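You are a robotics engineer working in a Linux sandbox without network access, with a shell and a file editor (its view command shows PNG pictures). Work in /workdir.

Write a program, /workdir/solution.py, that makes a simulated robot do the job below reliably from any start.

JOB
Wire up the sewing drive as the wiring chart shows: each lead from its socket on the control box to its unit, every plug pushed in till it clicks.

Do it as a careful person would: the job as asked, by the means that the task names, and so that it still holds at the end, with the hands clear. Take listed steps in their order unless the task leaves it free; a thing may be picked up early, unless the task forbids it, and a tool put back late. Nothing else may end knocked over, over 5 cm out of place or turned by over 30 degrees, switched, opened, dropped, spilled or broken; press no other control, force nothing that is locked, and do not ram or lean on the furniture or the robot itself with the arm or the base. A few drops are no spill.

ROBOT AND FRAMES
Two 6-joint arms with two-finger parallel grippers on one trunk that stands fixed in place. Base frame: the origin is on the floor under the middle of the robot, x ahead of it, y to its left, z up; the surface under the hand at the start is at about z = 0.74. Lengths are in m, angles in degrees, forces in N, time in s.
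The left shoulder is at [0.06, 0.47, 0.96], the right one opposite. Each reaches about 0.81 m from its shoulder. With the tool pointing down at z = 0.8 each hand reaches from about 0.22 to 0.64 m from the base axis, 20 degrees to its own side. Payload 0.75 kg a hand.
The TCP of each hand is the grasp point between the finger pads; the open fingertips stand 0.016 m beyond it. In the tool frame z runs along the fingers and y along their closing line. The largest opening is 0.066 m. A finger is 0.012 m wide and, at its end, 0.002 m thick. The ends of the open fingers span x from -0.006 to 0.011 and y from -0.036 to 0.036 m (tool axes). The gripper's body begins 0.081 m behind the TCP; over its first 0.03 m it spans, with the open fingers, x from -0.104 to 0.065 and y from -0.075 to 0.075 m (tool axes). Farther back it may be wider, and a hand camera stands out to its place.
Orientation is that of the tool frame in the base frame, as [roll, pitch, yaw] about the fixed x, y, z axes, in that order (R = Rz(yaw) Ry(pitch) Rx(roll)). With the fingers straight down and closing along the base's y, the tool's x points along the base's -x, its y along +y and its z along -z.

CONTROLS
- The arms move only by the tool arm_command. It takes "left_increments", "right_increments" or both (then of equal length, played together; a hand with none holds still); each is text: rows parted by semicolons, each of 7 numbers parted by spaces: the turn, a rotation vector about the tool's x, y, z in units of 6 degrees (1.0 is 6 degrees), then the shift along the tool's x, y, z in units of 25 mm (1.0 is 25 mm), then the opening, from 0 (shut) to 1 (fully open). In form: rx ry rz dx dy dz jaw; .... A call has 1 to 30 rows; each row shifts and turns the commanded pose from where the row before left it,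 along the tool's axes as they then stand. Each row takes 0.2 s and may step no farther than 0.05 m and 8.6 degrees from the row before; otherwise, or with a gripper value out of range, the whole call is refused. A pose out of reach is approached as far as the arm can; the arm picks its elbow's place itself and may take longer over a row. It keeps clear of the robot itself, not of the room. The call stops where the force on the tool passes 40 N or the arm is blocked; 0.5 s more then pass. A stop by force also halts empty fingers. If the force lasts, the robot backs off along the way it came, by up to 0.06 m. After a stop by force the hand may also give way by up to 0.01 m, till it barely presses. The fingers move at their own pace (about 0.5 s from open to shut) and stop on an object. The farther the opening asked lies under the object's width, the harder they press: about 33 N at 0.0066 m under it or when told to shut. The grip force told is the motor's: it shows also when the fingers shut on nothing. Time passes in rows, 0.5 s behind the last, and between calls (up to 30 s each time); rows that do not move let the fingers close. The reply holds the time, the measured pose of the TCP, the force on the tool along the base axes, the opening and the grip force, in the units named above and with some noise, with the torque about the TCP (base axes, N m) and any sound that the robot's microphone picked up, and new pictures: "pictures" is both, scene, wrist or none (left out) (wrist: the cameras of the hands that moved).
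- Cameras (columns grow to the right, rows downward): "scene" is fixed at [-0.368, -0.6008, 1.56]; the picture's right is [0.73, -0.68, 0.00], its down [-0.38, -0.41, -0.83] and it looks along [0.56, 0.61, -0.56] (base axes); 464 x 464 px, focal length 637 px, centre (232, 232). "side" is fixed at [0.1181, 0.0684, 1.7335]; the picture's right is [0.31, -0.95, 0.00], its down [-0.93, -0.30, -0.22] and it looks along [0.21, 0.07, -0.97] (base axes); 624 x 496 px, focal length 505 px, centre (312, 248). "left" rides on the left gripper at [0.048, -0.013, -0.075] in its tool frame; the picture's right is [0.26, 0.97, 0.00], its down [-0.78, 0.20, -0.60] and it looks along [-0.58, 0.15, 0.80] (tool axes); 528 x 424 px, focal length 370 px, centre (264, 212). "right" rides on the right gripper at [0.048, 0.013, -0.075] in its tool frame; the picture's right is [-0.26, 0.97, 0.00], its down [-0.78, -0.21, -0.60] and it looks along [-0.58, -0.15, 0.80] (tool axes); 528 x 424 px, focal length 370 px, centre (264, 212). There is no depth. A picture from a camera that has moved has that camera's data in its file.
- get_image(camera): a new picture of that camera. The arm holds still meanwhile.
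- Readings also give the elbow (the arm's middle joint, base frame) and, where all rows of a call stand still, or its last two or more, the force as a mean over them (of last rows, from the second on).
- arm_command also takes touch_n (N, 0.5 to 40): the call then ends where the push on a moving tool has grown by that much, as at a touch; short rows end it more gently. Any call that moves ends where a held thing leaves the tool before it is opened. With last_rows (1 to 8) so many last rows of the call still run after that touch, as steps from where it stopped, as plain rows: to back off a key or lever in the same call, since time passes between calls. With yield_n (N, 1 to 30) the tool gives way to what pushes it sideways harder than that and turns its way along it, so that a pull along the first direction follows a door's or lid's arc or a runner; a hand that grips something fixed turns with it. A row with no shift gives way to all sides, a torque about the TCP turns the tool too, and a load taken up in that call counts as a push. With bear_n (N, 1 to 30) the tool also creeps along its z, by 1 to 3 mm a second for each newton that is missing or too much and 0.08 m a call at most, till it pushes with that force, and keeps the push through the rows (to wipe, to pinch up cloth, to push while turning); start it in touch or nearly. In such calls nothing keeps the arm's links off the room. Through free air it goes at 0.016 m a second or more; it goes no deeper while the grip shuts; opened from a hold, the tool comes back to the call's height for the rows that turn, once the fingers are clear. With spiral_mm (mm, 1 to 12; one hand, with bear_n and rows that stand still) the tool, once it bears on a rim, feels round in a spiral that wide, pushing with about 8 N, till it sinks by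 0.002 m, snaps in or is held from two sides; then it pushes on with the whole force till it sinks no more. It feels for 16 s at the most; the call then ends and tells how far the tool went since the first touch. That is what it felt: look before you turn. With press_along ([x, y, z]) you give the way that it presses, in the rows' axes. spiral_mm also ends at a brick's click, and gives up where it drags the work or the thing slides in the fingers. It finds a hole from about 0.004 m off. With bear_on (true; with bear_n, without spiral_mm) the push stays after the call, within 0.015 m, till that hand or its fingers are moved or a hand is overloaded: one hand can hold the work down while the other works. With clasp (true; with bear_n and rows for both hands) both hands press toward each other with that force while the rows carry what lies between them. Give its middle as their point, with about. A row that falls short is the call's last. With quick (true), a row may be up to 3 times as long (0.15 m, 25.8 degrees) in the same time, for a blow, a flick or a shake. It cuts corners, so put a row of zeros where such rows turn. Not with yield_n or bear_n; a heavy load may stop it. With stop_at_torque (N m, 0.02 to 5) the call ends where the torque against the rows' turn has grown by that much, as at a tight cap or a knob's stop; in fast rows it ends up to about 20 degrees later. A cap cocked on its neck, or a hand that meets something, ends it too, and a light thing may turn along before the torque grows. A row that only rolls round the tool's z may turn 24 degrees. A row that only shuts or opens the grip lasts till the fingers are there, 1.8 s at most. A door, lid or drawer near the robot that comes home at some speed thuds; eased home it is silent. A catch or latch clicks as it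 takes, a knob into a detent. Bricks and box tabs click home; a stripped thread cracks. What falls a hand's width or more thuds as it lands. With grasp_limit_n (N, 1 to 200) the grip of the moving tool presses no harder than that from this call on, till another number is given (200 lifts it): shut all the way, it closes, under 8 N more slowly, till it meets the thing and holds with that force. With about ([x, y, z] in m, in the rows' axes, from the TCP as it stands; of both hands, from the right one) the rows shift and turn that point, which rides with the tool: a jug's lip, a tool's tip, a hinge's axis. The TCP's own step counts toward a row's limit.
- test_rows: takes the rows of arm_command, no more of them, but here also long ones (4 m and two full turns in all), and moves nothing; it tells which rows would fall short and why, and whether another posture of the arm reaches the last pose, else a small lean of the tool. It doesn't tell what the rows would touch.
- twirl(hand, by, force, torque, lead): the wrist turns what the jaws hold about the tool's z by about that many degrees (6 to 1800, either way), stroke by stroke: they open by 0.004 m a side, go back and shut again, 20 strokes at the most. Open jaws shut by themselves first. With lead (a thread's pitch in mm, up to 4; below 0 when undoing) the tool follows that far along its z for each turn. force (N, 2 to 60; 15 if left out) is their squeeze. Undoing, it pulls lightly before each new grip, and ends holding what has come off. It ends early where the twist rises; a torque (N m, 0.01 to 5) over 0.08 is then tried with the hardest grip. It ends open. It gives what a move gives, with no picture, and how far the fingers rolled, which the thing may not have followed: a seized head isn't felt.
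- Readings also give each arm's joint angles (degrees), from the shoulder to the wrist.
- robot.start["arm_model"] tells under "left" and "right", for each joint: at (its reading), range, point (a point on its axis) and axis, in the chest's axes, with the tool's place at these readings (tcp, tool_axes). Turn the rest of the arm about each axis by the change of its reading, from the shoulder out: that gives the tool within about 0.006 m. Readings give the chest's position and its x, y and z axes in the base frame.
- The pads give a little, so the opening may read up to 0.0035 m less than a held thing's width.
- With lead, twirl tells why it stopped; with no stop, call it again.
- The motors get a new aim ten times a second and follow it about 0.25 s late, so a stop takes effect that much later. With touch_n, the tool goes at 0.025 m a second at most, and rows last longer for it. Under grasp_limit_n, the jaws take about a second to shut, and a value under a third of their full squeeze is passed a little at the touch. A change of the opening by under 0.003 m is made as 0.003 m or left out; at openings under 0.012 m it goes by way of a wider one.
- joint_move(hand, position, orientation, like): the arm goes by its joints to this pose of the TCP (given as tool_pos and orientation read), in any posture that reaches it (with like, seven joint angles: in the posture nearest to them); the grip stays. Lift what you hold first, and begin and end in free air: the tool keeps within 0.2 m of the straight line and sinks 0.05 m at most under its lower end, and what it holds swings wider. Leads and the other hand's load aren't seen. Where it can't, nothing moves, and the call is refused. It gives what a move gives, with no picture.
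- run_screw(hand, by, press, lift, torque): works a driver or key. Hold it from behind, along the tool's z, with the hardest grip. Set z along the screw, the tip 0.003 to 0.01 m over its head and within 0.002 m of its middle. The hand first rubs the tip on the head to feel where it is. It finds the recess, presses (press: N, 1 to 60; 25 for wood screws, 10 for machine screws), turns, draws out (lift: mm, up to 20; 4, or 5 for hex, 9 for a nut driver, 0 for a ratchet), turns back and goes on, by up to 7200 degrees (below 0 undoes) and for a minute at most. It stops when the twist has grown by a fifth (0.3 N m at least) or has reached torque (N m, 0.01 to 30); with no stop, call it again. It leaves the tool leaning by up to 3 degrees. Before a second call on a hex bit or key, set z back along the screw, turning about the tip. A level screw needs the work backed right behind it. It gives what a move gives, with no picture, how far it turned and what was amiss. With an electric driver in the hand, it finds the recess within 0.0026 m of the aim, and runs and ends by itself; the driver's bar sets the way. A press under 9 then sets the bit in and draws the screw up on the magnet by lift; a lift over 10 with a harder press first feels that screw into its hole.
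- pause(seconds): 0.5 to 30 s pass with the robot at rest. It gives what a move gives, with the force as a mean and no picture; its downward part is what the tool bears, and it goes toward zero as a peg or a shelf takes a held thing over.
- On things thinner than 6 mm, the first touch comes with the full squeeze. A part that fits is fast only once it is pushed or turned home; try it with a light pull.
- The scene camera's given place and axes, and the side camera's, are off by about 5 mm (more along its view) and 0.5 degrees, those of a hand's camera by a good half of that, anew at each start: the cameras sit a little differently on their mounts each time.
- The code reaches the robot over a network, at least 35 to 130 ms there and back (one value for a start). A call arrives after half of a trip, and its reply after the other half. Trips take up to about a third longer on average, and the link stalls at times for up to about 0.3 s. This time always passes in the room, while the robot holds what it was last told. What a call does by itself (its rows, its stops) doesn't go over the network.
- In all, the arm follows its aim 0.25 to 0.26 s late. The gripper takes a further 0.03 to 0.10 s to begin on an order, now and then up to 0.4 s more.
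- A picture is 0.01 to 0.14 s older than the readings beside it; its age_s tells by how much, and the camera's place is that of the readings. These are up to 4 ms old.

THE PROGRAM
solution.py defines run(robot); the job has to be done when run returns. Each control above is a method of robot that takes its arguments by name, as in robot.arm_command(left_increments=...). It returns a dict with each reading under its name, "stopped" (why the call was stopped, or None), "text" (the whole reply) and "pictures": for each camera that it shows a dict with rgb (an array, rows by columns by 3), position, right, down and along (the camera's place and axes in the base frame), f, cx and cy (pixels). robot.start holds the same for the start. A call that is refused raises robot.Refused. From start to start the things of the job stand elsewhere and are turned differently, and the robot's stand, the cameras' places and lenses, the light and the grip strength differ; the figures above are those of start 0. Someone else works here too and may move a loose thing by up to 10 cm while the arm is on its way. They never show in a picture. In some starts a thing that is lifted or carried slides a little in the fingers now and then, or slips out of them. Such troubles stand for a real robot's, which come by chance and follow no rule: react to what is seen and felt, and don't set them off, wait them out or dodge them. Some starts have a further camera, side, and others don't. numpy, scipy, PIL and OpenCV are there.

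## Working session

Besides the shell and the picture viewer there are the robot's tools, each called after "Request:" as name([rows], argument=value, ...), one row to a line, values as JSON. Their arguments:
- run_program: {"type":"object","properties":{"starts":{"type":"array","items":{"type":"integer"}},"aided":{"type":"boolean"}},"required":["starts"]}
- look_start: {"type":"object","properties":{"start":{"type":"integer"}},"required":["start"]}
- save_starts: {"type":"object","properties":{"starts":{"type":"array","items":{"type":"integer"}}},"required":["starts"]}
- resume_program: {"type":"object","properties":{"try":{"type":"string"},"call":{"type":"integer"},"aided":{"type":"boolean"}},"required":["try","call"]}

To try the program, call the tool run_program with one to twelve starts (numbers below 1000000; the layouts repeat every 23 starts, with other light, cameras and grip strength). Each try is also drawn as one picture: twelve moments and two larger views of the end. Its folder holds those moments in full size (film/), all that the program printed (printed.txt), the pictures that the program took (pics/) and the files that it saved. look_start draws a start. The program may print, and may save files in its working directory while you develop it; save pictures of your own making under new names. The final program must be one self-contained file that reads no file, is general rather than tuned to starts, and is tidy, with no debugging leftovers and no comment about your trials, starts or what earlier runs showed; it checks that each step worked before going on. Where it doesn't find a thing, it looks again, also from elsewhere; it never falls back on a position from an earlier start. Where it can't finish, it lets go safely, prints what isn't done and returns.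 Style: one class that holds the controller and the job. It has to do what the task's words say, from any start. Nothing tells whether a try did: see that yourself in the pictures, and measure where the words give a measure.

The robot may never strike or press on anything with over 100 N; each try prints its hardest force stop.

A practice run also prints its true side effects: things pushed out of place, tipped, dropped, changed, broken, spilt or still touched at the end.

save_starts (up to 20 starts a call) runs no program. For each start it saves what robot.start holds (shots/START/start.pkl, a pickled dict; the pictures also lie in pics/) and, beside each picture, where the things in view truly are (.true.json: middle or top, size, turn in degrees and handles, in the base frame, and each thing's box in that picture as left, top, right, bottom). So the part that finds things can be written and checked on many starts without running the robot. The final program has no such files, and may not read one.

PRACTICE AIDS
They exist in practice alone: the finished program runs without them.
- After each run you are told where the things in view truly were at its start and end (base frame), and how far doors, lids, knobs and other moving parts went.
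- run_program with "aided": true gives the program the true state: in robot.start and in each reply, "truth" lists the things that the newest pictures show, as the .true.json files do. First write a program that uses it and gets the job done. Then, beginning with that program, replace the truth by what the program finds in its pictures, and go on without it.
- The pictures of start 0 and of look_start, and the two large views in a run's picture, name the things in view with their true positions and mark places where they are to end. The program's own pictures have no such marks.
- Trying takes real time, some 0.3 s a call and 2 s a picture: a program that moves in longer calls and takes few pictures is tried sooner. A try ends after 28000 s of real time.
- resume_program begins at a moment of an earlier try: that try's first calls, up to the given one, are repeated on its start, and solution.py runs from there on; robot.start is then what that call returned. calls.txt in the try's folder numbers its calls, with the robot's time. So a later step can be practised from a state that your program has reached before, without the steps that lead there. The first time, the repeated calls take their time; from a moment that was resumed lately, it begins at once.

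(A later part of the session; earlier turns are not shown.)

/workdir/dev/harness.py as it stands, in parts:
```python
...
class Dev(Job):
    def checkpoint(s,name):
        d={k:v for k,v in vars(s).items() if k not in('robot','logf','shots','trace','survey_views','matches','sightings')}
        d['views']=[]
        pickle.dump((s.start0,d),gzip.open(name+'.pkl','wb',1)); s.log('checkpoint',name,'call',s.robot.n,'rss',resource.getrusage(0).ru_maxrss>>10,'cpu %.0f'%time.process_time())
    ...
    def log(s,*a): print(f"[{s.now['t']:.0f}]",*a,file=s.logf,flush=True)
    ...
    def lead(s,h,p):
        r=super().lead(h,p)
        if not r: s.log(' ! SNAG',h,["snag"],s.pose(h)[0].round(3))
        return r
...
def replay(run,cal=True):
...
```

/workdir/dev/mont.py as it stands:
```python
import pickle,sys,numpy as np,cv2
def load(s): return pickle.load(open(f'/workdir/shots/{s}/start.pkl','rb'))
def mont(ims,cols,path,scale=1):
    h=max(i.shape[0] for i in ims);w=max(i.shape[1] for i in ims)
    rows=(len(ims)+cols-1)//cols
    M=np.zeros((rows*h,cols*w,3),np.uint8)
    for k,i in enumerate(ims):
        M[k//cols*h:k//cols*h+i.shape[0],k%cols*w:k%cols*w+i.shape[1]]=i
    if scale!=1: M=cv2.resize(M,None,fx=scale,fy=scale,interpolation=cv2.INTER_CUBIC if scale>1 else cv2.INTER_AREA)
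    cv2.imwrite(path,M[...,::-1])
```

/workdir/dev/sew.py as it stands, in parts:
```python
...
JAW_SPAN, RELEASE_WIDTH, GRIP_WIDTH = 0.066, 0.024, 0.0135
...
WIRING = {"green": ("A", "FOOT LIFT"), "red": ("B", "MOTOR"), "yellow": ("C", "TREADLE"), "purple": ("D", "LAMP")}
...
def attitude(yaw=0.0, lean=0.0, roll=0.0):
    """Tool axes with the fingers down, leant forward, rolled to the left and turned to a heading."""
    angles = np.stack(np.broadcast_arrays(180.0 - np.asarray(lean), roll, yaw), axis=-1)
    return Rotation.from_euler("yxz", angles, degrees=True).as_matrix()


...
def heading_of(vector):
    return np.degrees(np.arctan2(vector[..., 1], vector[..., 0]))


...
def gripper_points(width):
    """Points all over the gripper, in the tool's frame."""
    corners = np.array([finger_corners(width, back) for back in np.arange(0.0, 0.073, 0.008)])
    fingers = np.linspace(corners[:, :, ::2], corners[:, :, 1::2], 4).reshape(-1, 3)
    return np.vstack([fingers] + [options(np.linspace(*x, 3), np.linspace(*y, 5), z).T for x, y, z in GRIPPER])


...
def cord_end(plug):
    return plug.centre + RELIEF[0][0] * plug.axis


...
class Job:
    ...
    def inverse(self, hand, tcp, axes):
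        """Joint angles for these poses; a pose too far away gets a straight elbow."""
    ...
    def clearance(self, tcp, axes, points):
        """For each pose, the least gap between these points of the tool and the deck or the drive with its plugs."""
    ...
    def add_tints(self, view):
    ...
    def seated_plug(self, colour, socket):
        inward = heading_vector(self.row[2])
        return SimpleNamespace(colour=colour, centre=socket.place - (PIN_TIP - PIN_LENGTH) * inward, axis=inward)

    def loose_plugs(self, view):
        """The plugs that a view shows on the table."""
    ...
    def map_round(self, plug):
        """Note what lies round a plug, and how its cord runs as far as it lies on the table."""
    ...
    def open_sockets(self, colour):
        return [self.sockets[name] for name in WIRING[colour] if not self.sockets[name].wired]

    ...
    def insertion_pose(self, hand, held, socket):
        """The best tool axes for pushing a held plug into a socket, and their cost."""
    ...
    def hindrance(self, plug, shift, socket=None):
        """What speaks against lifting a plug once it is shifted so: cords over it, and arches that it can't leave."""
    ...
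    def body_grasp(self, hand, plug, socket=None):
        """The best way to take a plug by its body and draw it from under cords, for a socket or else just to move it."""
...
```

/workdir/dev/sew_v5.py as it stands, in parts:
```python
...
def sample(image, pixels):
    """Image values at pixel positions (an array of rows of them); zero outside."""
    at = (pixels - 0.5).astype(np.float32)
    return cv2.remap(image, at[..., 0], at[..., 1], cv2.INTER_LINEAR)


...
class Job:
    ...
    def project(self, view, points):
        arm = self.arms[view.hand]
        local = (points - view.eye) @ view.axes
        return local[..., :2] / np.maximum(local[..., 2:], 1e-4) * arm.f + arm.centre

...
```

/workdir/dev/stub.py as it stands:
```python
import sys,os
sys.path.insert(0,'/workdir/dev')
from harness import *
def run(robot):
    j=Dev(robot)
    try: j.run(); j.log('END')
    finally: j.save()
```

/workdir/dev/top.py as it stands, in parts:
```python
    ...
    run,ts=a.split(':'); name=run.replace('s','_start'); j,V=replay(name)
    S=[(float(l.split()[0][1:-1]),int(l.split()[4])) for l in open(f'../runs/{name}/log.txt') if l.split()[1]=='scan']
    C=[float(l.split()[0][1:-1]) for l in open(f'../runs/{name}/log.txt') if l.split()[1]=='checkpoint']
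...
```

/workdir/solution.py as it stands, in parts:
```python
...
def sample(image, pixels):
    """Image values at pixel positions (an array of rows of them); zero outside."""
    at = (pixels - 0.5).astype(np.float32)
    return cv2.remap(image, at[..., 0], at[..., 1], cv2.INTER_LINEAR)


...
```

View /workdir/runs/029_start9/film.png

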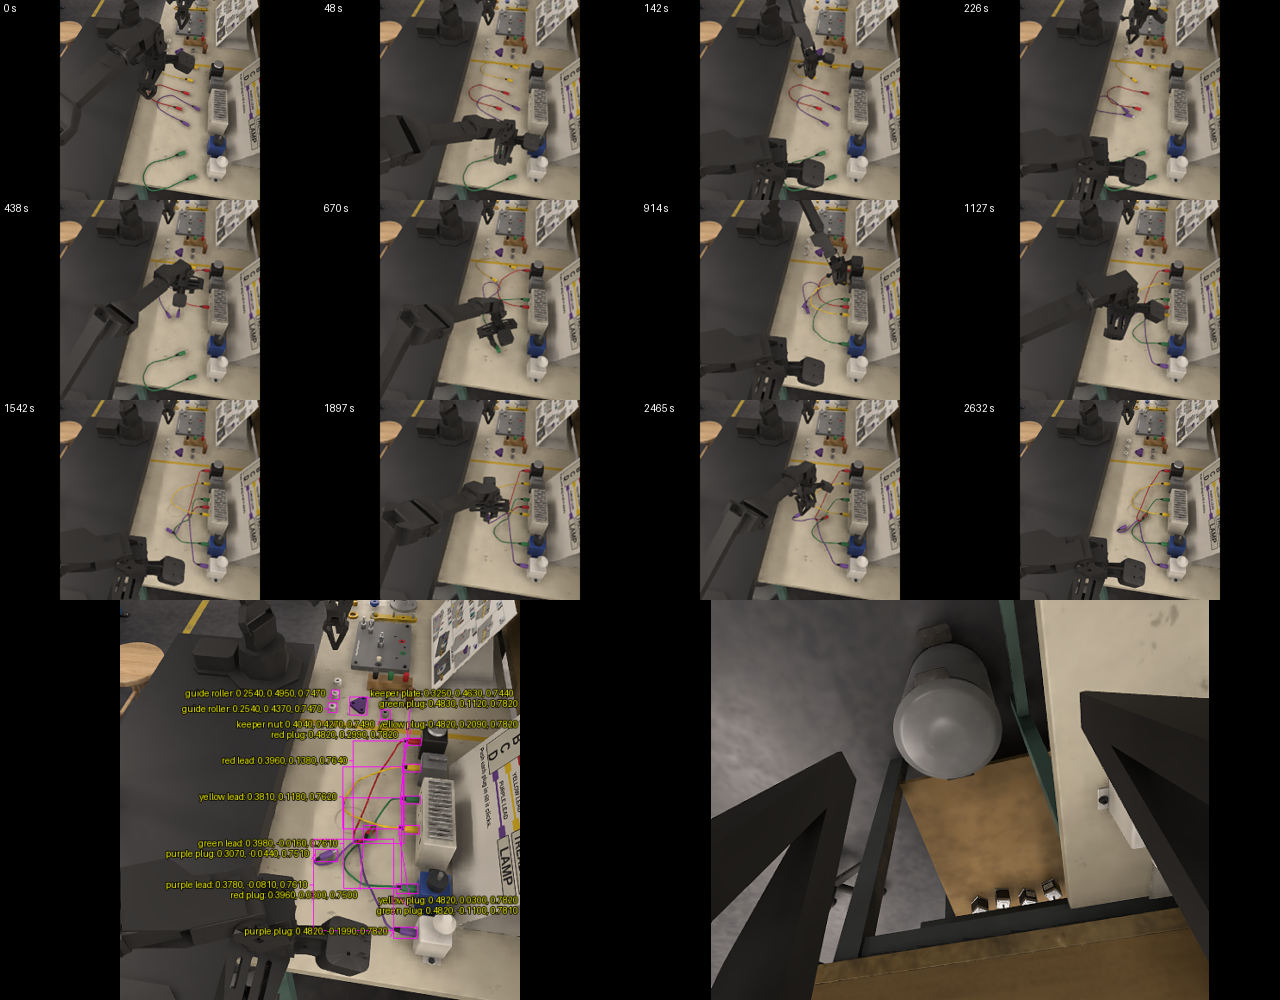

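```bash
cd /workdir/runs/029_start9; ls; ls pics | wc -l; ls pics | head; ls film; cat printed.txt | tail -5; grep -c . calls.txt; grep -n -i "snap\|leaves\|left the" calls.txt | head -20; head -c 600 calls.txt
```

```text
calls.txt
film
film.png
pics
printed.txt
solution.py
760
000_left.json
000_left.png
000_right.json
000_right.png
000_scene.json
000_scene.png
000_side.json
000_side.png
005_right.json
005_right.png
00_0s.png
01_48s.png
02_142s.png
03_226s.png
04_438s.png
05_670s.png
06_914s.png
07_1127s.png
08_1542s.png
09_1897s.png
10_2465s.png
11_2632s.png
Not done: the purple lead is not plugged into D.
2035
1 1.8 s arm_command
2 4.7 s arm_command
3 6.9 s arm_command
4 7.1 s get_image
5 9.3 s arm_command
6 12.1 s arm_command
7 12.2 s get_image
8 14.1 s arm_command
9 14.3 s get_image
10 16.2 s arm_command
11 16.4 s get_image
12 18.0 s arm_command
13 18.1 s get_image
14 20.5 s arm_command
15 20.6 s get_image
16 22.9 s arm_command
17 23.1 s get_image
18 25.0 s arm_command
19 25.1 s get_image
20 27.3 s arm_command
21 27.4 s get_image
22 30.1 s arm_command
23 30.3 s get_image
24 32.0 s arm_command
25 32.1 s get_image
26 34.3 s arm_command
27 35.5 s arm_command
28 37.0 s arm_command
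29 38.2 s arm_comman
```

```bash
cd /workdir/dev && cp stub.py ../solution.py && cat lay.py && python3 lay.py && ls -la ../v | head -20
```

```text
import json,glob,numpy as np,cv2
from mont import *
C=dict(red=(220,0,0),green=(0,150,60),yellow=(220,180,0),purple=(140,50,200))
ims=[]
for s in range(23):
    T={}
    for f in glob.glob(f'../shots/{s}/pics/*.true.json'):
        for t in json.load(open(f))['things']: T[(t['name'],tuple(t['centre']))]=t
    T=list(T.values())
    nut=min([t['centre'] for t in T if t['name']=='keeper nut'],key=lambda c:c[1],default=None)
    fx,ry=(nut[0]+.096,nut[1]-.377) if nut else (.5,0)
    im=np.full((200,400,3),255,np.uint8); P=lambda p:(int(200-(p[1]-ry)*500),int(25+(fx-p[0])*500))
    for a,c in((.25,'red'),(.16,'yellow'),(.063,'green'),(.021,'red'),(-.021,'yellow'),(-.063,'purple'),(-.16,'green'),(-.25,'purple')):
        cv2.circle(im,P((fx,ry+a)),5,C[c],-1)
    cv2.line(im,P((fx,0)),P((0,0)),(200,200,200),1)
    for t in T:
        c=t['name'].split()[0]
        if t['name'].endswith(' plug'):
            a=np.radians(t['yaw']+90); d=np.array([np.cos(a),np.sin(a)]); p=np.array(t['centre'][:2]); cv2.line(im,P(p-.02*d),P(p+.02*d),C[c],6)
        if t['name'].endswith(' lead'): cv2.polylines(im,[np.array([P(p) for p in t['corners']])],False,C[c],1,cv2.LINE_AA)
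    cv2.putText(im,f'{s} x{fx:.2f} y{ry:.2f}',(5,195),0,.5,(0,0,0),1); cv2.rectangle(im,(0,0),(399,199),(0,0,0),1); ims.append(im)
mont(ims,4,'/workdir/v/a.png',1)
total 840
drwxr-xr-x 2 agent agent   4096 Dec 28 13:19 .
drwxr-xr-x 8 agent agent   4096 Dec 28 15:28 ..
-rw-r--r-- 1 agent agent 296869 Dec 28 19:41 a.png
-rw-r--r-- 1 agent agent 552675 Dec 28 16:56 b.png
```

View /workdir/v/a.png

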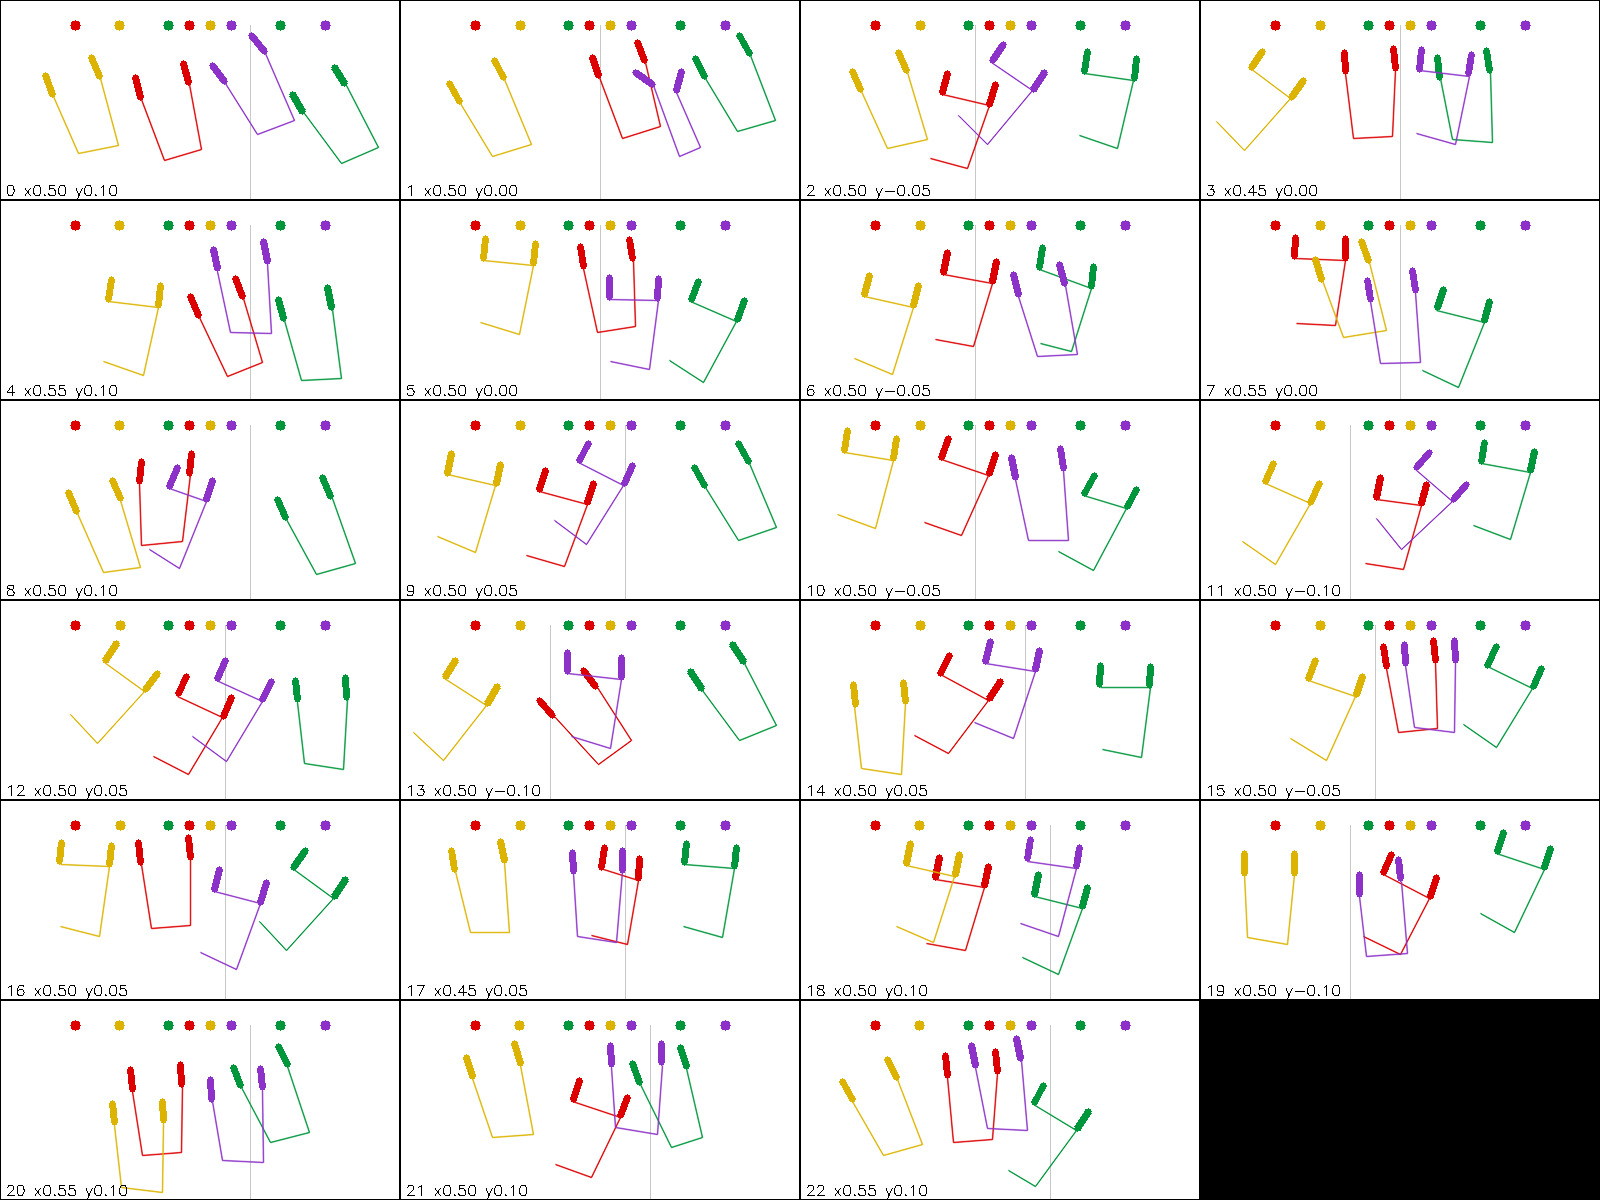

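```bash
cd /workdir/runs/029_start9; stat -c '%y %n' solution.py pics/005_right.png calls.txt; cat pics/005_right.json | head -c 600; cat > /workdir/dev/top2.py <<'E'
# top2.py run cols idx... : top views from the saved pics of a plain run
import sys,glob,json,numpy as np,cv2
from PIL import Image
from mont import *
run=sys.argv[1]; F=sorted(glob.glob(f'../runs/{run}/pics/*.json'),key=lambda f:int(f.split('/')[-1].split('_')[0]))
V=[(f,json.load(open(f))) for f in F if not f.split('/')[-1].startswith('000') and 'true' not in f]
G=[];cur=[]
for f,c in V[21:]:
    if c['position'][2]>1.06: cur.append((f,c))
    elif cur: G.append(cur); cur=[]
print(len(G),[(g[0][0].split('/')[-1].split('_')[0],len(g)) for g in G])
ims=[]; fx,ry=float(sys.argv[3]),float(sys.argv[4])
for k in eval('['+sys.argv[5]+']'):
    X,Y=np.meshgrid(fx+.03-np.arange(0,340)*.001,ry+.35-np.arange(700)*.001,indexing='ij'); P=np.dstack([X,Y,np.full(X.shape,.75)])
    im=np.zeros(X.shape+(3,),np.uint8); best=np.zeros(X.shape)
    for f,c in G[k][:8]:
        rgb=np.array(Image.open(f[:-5]+'.png').convert('RGB')); L=(P-c['position'])@np.array([c['right'],c['down'],c['along']]).T
        px=(L[...,:2]/L[...,2:]*c['f']+[c['cx'],c['cy']]).astype(np.float32); s=cv2.remap(rgb,px[...,0],px[...,1],1)
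        ok=cv2.remap((cv2.blur(rgb.max(axis=2),(15,15))>75).astype(np.uint8),px[...,0],px[...,1],0)
        w=(ok+.01*s.any(axis=2))/(1+np.linalg.norm(P[...,:2]-c['position'][:2],axis=-1)); m=w>best; best[m]=w[m]; im[m]=s[m]
    cv2.putText(im,f'{k}',(5,332),0,.9,(255,255,0),2); ims.append(im)
mont(ims,int(sys.argv[2]),'/workdir/v/a.png',min(1,1560/700/int(sys.argv[2])))
E
cd /workdir/dev; python3 top2.py 029_start9 3 0.5 0.05 "*range(18)"
```

```text
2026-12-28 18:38:45.281262816 +0000 solution.py
1970-01-01 00:00:00.000000000 +0000 pics/005_right.png
1970-01-01 00:00:00.000000000 +0000 calls.txt
{"position": [0.2587, -0.1507, 1.0419], "right": [0.1743, 0.9841, -0.0354], "down": [0.845, -0.131, 0.5185], "along": [0.5056, -0.1203, -0.8544], "f": 369.6, "cx": 264.0, "cy": 212.0, "age_s": 0.038}40 [('072', 8), ('129', 8), ('187', 8), ('264', 8), ('340', 8), ('395', 8), ('450', 8), ('520', 8), ('595', 8), ('671', 4), ('717', 4), ('779', 4), ('826', 4), ('887', 4), ('920', 4), ('983', 4), ('1027', 4), ('1070', 4), ('1112', 4), ('1158', 4), ('1206', 4), ('1252', 4), ('1304', 4), ('1352', 4), ('1398', 4), ('1450', 4), ('1498', 4), ('1545', 4), ('1595', 4), ('1641', 4), ('1690', 4), ('1741', 4), ('1784', 4), ('1827', 4), ('1870', 4), ('1917', 4), ('1949', 4), ('1993', 4), ('2037', 4), ('2067', 4)]
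```

View /workdir/v/a.png

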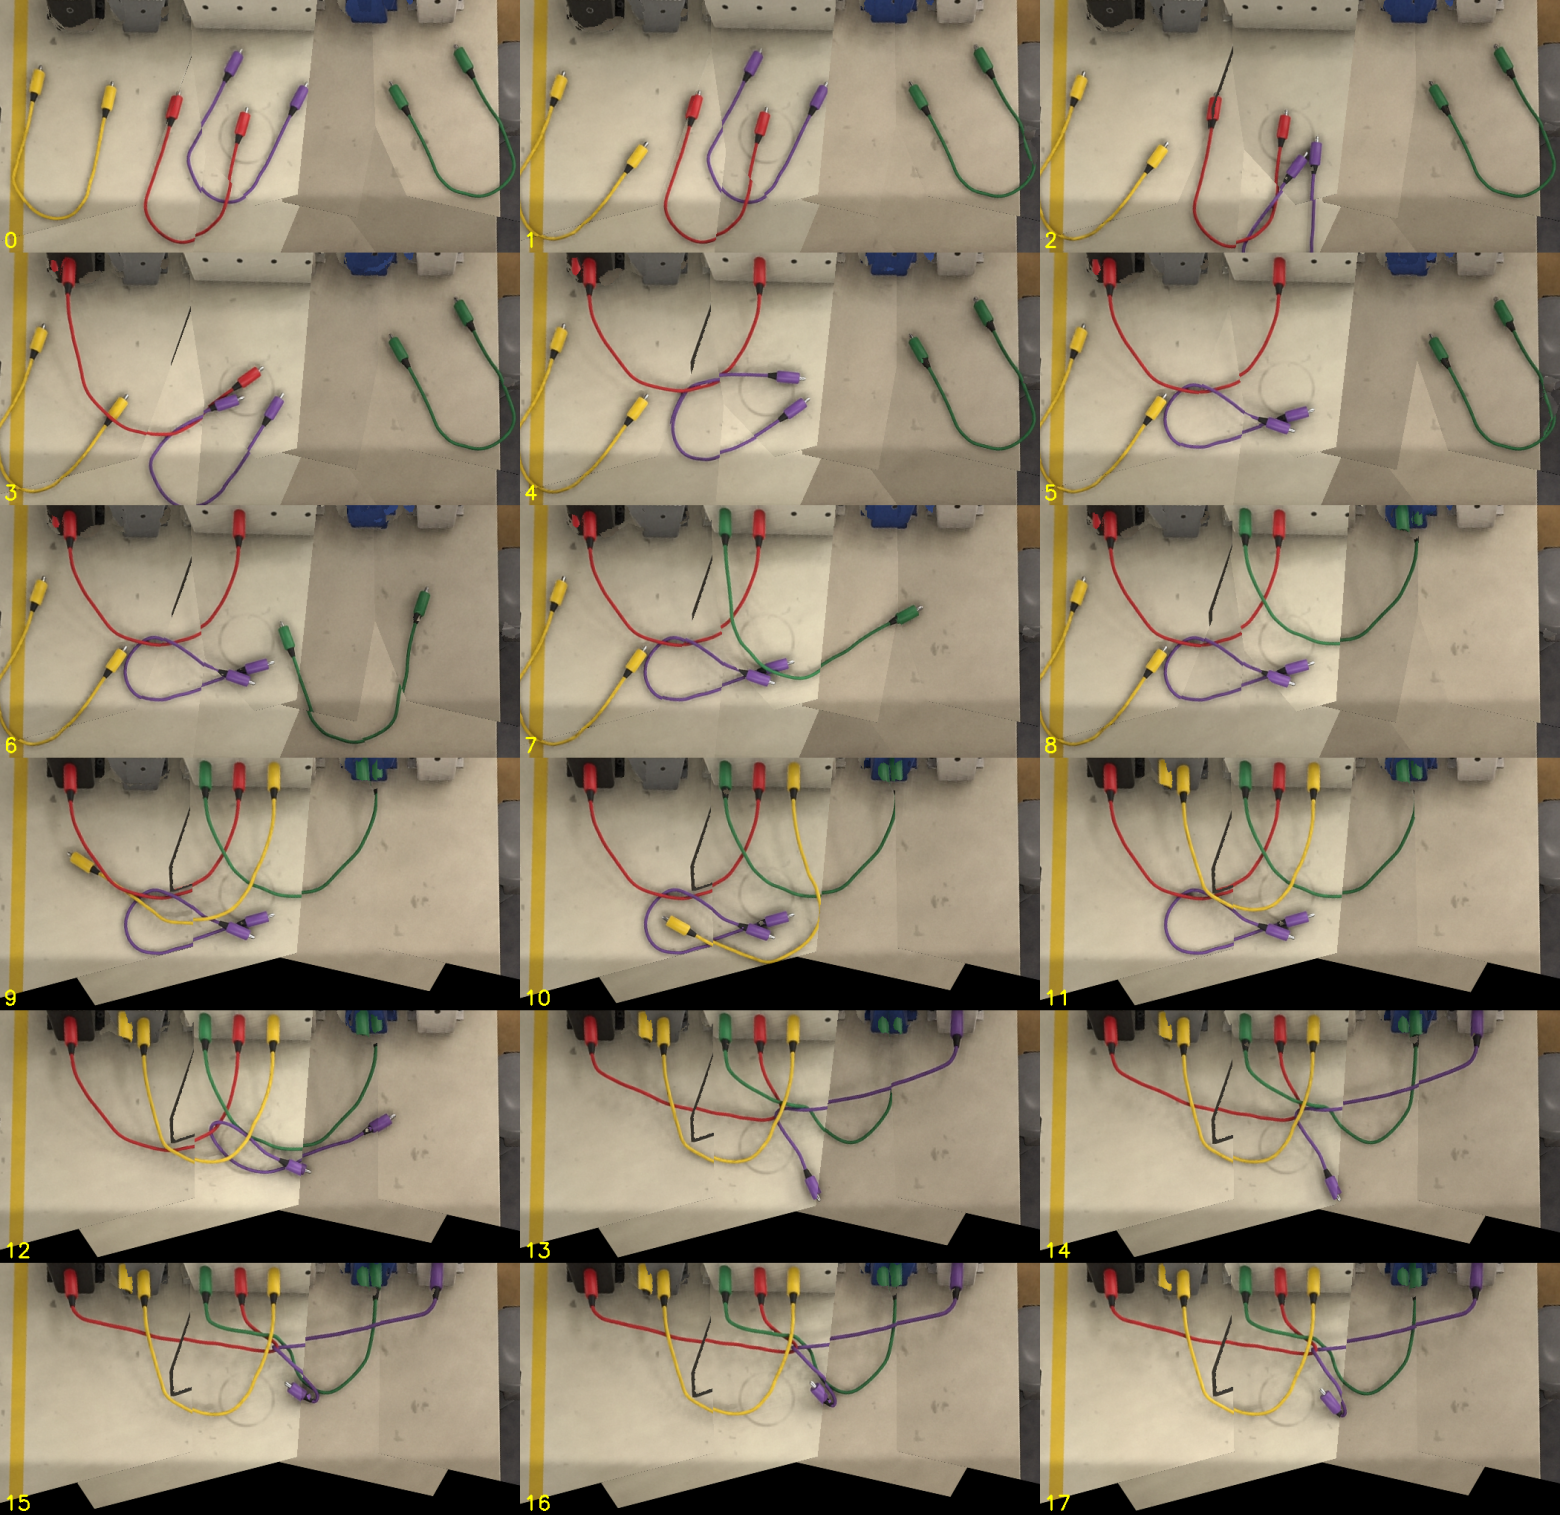

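```bash
cd /workdir/dev
ls ../runs; cat > t.py <<'E'
from harness import *; from mont import *
ims=[]
for name in ['027_start1','028_start2','028_start3','027_start4','028_start5','028_start6','028_start7','028_start8']:
    j,V=replay(name)
    S=[(float(l.split()[0][1:-1]),int(l.split()[4])) for l in open(f'../runs/{name}/log.txt') if l.split()[1]=='scan']
    C=[float(l.split()[0][1:-1]) for l in open(f'../runs/{name}/log.txt') if l.split()[1]=='checkpoint']
    W=[v for v in V[:S[0][1]] if v.t>=C[0]]
    X,Y=np.meshgrid(j.row[0]+.0-np.arange(0,500)*.0006,j.row[1]+.23-np.arange(780)*.0006,indexing='ij'); P=np.dstack([X,Y,np.full(X.shape,.745)])
    im=np.zeros(X.shape+(3,),np.uint8); best=np.zeros(X.shape)
    for v in W:
        px=j.project(v,P); w=(sample(v.free,px)>0)/(1+np.linalg.norm(P[...,:2]-v.eye[:2],axis=-1)); m=w>best; best[m]=w[m]
        im[m]=np.clip(sample(v.rgb,px)/j.arms[v.hand].white*190,0,255)[m]
    cv2.putText(im,name,(5,490),0,.7,(255,255,0),2); ims.append(im); del V,j
mont(ims,2,'/workdir/v/a.png',.85)
E
python3 t.py
```

```text
002_start1
004_start0
005_start0
006_start0
006_start3
006_start5
007_start0
007_start1
007_start13
007_start2
007_start21
007_start3
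007_start5
007_start8
008_start0
008_start3
008_start5
008_start8
009_start0
009_start5
010_start0
011_start0
012_start0
013_start0
014_start0
015_start0
016_start0
017_start0
018_start0
019_start0
019_start1
020_start0
021_start0
022_start0
023_start0
024_start1
024_start2
024_start3
024_start4
025_start1
025_start2
025_start3
025_start4
026_start3
027_start1
027_start2
027_start3
027_start4
028_start2
028_start3
028_start5
028_start6
028_start7
028_start8
029_start9
```

View /workdir/v/a.png

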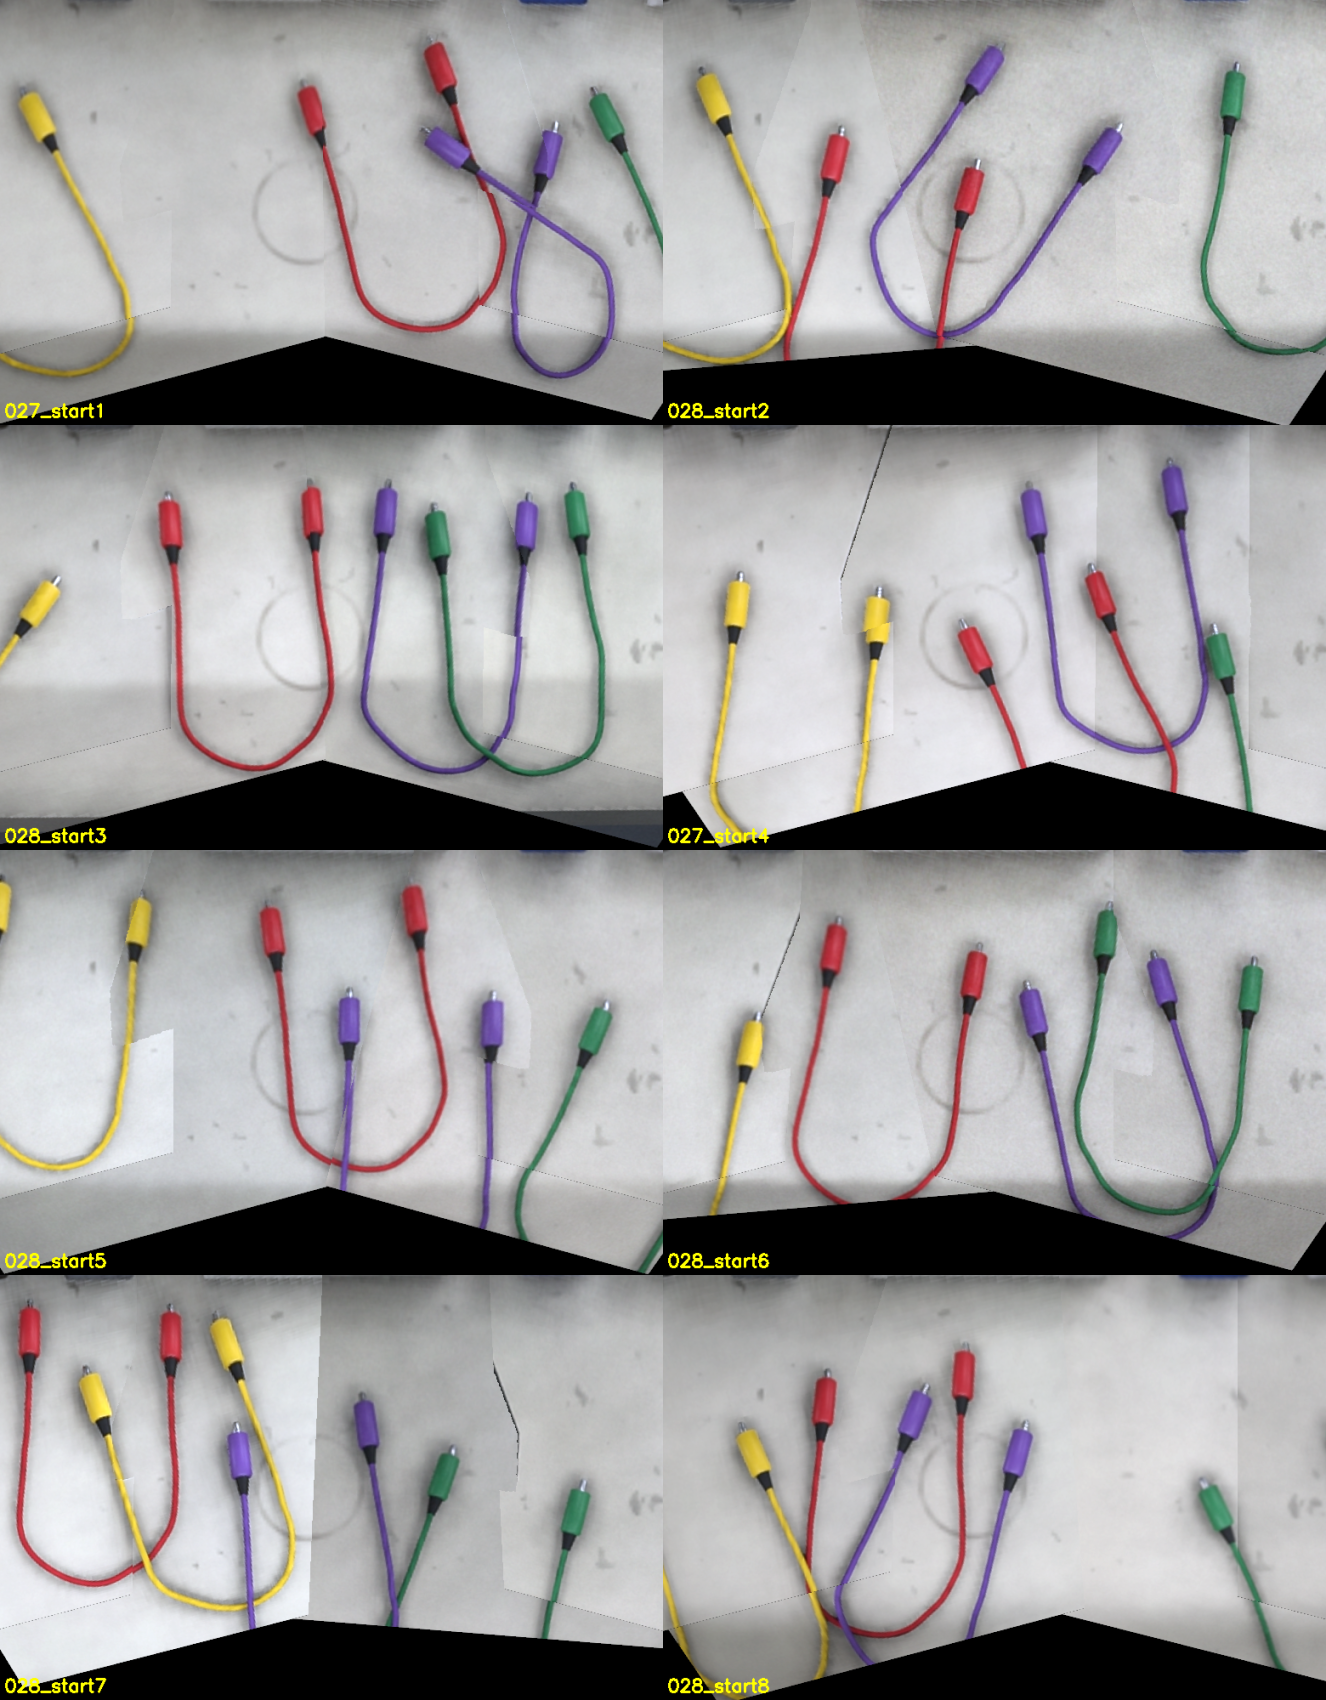

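```bash
cd /workdir/dev; cat >> harness.py <<'E'
def scans(name):
    L=[l.split() for l in open(f'/workdir/runs/{name}/log.txt')]
    S=[(float(w[0][1:-1]),int(w[4])) for w in L if w[1]=='scan']; C=[float(w[0][1:-1]) for w in L if w[1]=='checkpoint']
    return [(t,n,c) for (t,n),c in zip(S,C)]
def at_scan(j,V,name,k):
    """Set a replayed job to the state just after scan number k (from 0)."""
    t,n,c=scans(name)[k]; st,d=pickle.load(gzip.open(f'/workdir/runs/{name}/s{k+1}.pkl','rb'))
    for nm,s in d['sockets'].items(): j.sockets[nm].wired=s.wired
    j.views=[v for v in V[:n] if v.t>=c]; j.now=dict(j.now); j.now['t']=t
    for v in j.views: j.add_tints(v)
    return t
E
cat > t.py <<'E'
from harness import *
name='028_start3'; j,V=replay(name)
for k in (16,17,18):
    print(at_scan(j,V,name,k))
    P=[p for v in j.views for p in j.loose_plugs(v)]; p=max(P,key=lambda p:p.score+p.match); j.plugs=[p]; j.map_round(p); j.lead_in_work='purple'
    s=j.sockets['LAMP']; print(p.centre,heading_of(p.axis),len(p.clutter))
    g=j.body_grasp('right',p,s); print(g.cost, j.hindrance(p,np.zeros(3),s))
    for a in (18,21,24,27,30):
        h=NS(centre=np.array([0.004, 0, 0.011]), axis=attitude(0, a)[0]); A,c=j.insertion_pose('right',h,s); tcp=j.seated_plug(None,s).centre-A@h.centre
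        print(a,c,np.degrees(np.arcsin(A[2,1])),np.degrees(j.inverse('right',tcp,A)),np.degrees(j.inverse('right',tcp-[.04,0,0],A)),j.clearance(tcp[None],A[None],gripper_points(RELEASE_WIDTH)))
    print([s.setbacks for s in pickle.load(gzip.open(f'/workdir/runs/{name}/s{k+1}.pkl','rb'))[1]['sockets'].values()])
E
python3 t.py
```

```text
1184.0
[ 0.3699 -0.2063  0.7474] -29.00547682173915 907
0.023125000000000003 0.0
18 0.00503295169989317 -3.0000000000000004 [ 37.1151  25.6141 111.9159 -24.9903  31.9556  56.0656] [ 41.015   21.6928 119.3425 -28.4526  29.9664  63.5486] [0.0107]
21 0.020000000000000004 -6.000000000000001 [ 39.2641  25.9526 112.4927 -33.5662  32.8361  64.57  ] [ 43.3677  22.2196 119.6603 -36.9778  31.5489  72.3232] [0.0113]
24 0.020000000000000004 -6.000000000000001 [ 40.1915  25.5026 114.5374 -40.4779  30.8082  71.8026] [ 44.47    21.9158 121.5059 -44.3293  30.0979  80.1655] [0.0111]
27 0.025998244388605034 -6.000000000000001 [ 41.1308  25.2061 116.4923 -48.3038  29.3029  80.0022] [ 45.589   21.7723 123.2682 -52.3524  29.2179  88.7424] [0.011]
30 0.038467379143831894 -6.000000000000001 [ 42.0786  25.0697 118.3518 -56.8661  28.423   88.9919] [ 46.7204  21.7965 124.941  -60.7572  28.9816  97.7659] [0.0109]
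[0, 0, 0, 0, 0, 0, 0, 2]
1230.0
[ 0.3406 -0.2372  0.7474] -48.88942059744504 585
0.023125000000000003 0.0
18 0.00503295169989317 -3.0000000000000004 [ 37.1151  25.6141 111.9159 -24.9903  31.9556  56.0656] [ 41.015   21.6928 119.3425 -28.4526  29.9664  63.5486] [0.0107]
21 0.020000000000000004 -6.000000000000001 [ 39.2641  25.9526 112.4927 -33.5662  32.8361  64.57  ] [ 43.3677  22.2196 119.6603 -36.9778  31.5489  72.3232] [0.0113]
24 0.020000000000000004 -6.000000000000001 [ 40.1915  25.5026 114.5374 -40.4779  30.8082  71.8026] [ 44.47    21.9158 121.5059 -44.3293  30.0979  80.1655] [0.0111]
27 0.025998244388605034 -6.000000000000001 [ 41.1308  25.2061 116.4923 -48.3038  29.3029  80.0022] [ 45.589   21.7723 123.2682 -52.3524  29.2179  88.7424] [0.011]
30 0.038467379143831894 -6.000000000000001 [ 42.0786  25.0697 118.3518 -56.8661  28.423   88.9919] [ 46.7204  21.7965 124.941  -60.7572  28.9816  97.7659] [0.0109]
[0, 0, 0, 0, 0, 0, 0, 2]
1278.0
[ 0.3559 -0.2349  0.7474] -43.09731487397503 773
0.023125000000000003 0.0
18 0.00503295169989317 -3.0000000000000004 [ 37.1151  25.6141 111.9159 -24.9903  31.9556  56.0656] [ 41.015   21.6928 119.3425 -28.4526  29.9664  63.5486] [0.0107]
21 0.020000000000000004 -6.000000000000001 [ 39.2641  25.9526 112.4927 -33.5662  32.8361  64.57  ] [ 43.3677  22.2196 119.6603 -36.9778  31.5489  72.3232] [0.0113]
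24 0.020000000000000004 -6.000000000000001 [ 40.1915  25.5026 114.5374 -40.4779  30.8082  71.8026] [ 44.47    21.9158 121.5059 -44.3293  30.0979  80.1655] [0.0111]
27 0.025998244388605034 -6.000000000000001 [ 41.1308  25.2061 116.4923 -48.3038  29.3029  80.0022] [ 45.589   21.7723 123.2682 -52.3524  29.2179  88.7424] [0.011]
30 0.038467379143831894 -6.000000000000001 [ 42.0786  25.0697 118.3518 -56.8661  28.423   88.9919] [ 46.7204  21.7965 124.941  -60.7572  28.9816  97.7659] [0.0109]
[0, 0, 0, 0, 0, 0, 0, 2]
```

```bash
cd /workdir/dev; cat >> harness.py <<'E'
def top_image(j,views,pitch=.001):
    X,Y=np.meshgrid(j.row[0]+.02-np.arange(0,.34,pitch),j.row[1]+.38-np.arange(0,.74,pitch),indexing='ij'); P=np.dstack([X,Y,np.full(X.shape,.745)])
    im=np.zeros(X.shape+(3,),np.uint8); best=np.zeros(X.shape)
    for v in views:
        px=j.project(v,P); w=(sample(v.free,px)>0)/(1+np.linalg.norm(P[...,:2]-v.eye[:2],axis=-1)); m=w>best; best[m]=w[m]
        im[m]=np.clip(sample(v.rgb,px)/j.arms[v.hand].white*190,0,255)[m]
    return im,lambda p:np.round(np.stack([j.row[1]+.38-p[...,1],j.row[0]+.02-p[...,0]],-1)/pitch).astype(np.int32)
def detect(j):
    seen=[p for v in j.views for p in j.loose_plugs(v)]; j.plugs=[]
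    for plug in sorted(seen, key=lambda plug: -plug.score - plug.match):
        gaps = [np.linalg.norm(other.centre - plug.centre) for other in j.plugs if other.colour == plug.colour]
        if len(gaps) < len(j.open_sockets(plug.colour)) and min(gaps, default=1.0) > 0.014: j.plugs.append(plug)
E
cat > t.py <<'E'
from harness import *; from mont import *
def bez(a,b,L=.29):
    t=np.linspace(0,1,25)[:,None]; best=None
    for d in np.arange(.02,.3,.004):
        P=[cord_end(a),cord_end(a)-d*a.axis,cord_end(b)-d*b.axis,cord_end(b)]
        c=(1-t)**3*P[0]+3*t*(1-t)**2*P[1]+3*t*t*(1-t)*P[2]+t**3*P[3]
        if np.linalg.norm(np.diff(c,axis=0),axis=1).sum()>L: break
    return c
ims=[]
for name,ks in (('028_start3',(1,4,5,8,9,10)),('028_start2',(1,2,3,5,7,9)),('028_start6',(1,2,3,4,6,8))):
    j,V=replay(name)
    for k in ks:
        t=at_scan(j,V,name,k); detect(j); im,P=top_image(j,j.views)
        for c,N in WIRING.items():
            E=[p for p in j.plugs if p.colour==c]; 
            if not E: continue
            E+=[j.seated_plug(c,j.sockets[n]) for n in N if j.sockets[n].wired]
            if len(E)==2: cv2.polylines(im,[P(bez(*E))],False,(0,0,0),1,cv2.LINE_AA)
        cv2.putText(im,f'{name[-1]} k{k}',(5,332),0,.7,(255,255,0),2); ims.append(im)
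    del V,j
mont(ims,3,'/workdir/v/a.png',.7)
E
time python3 t.py
```

```text
real	0m18.435s
user	0m17.397s
sys	0m1.495s
```

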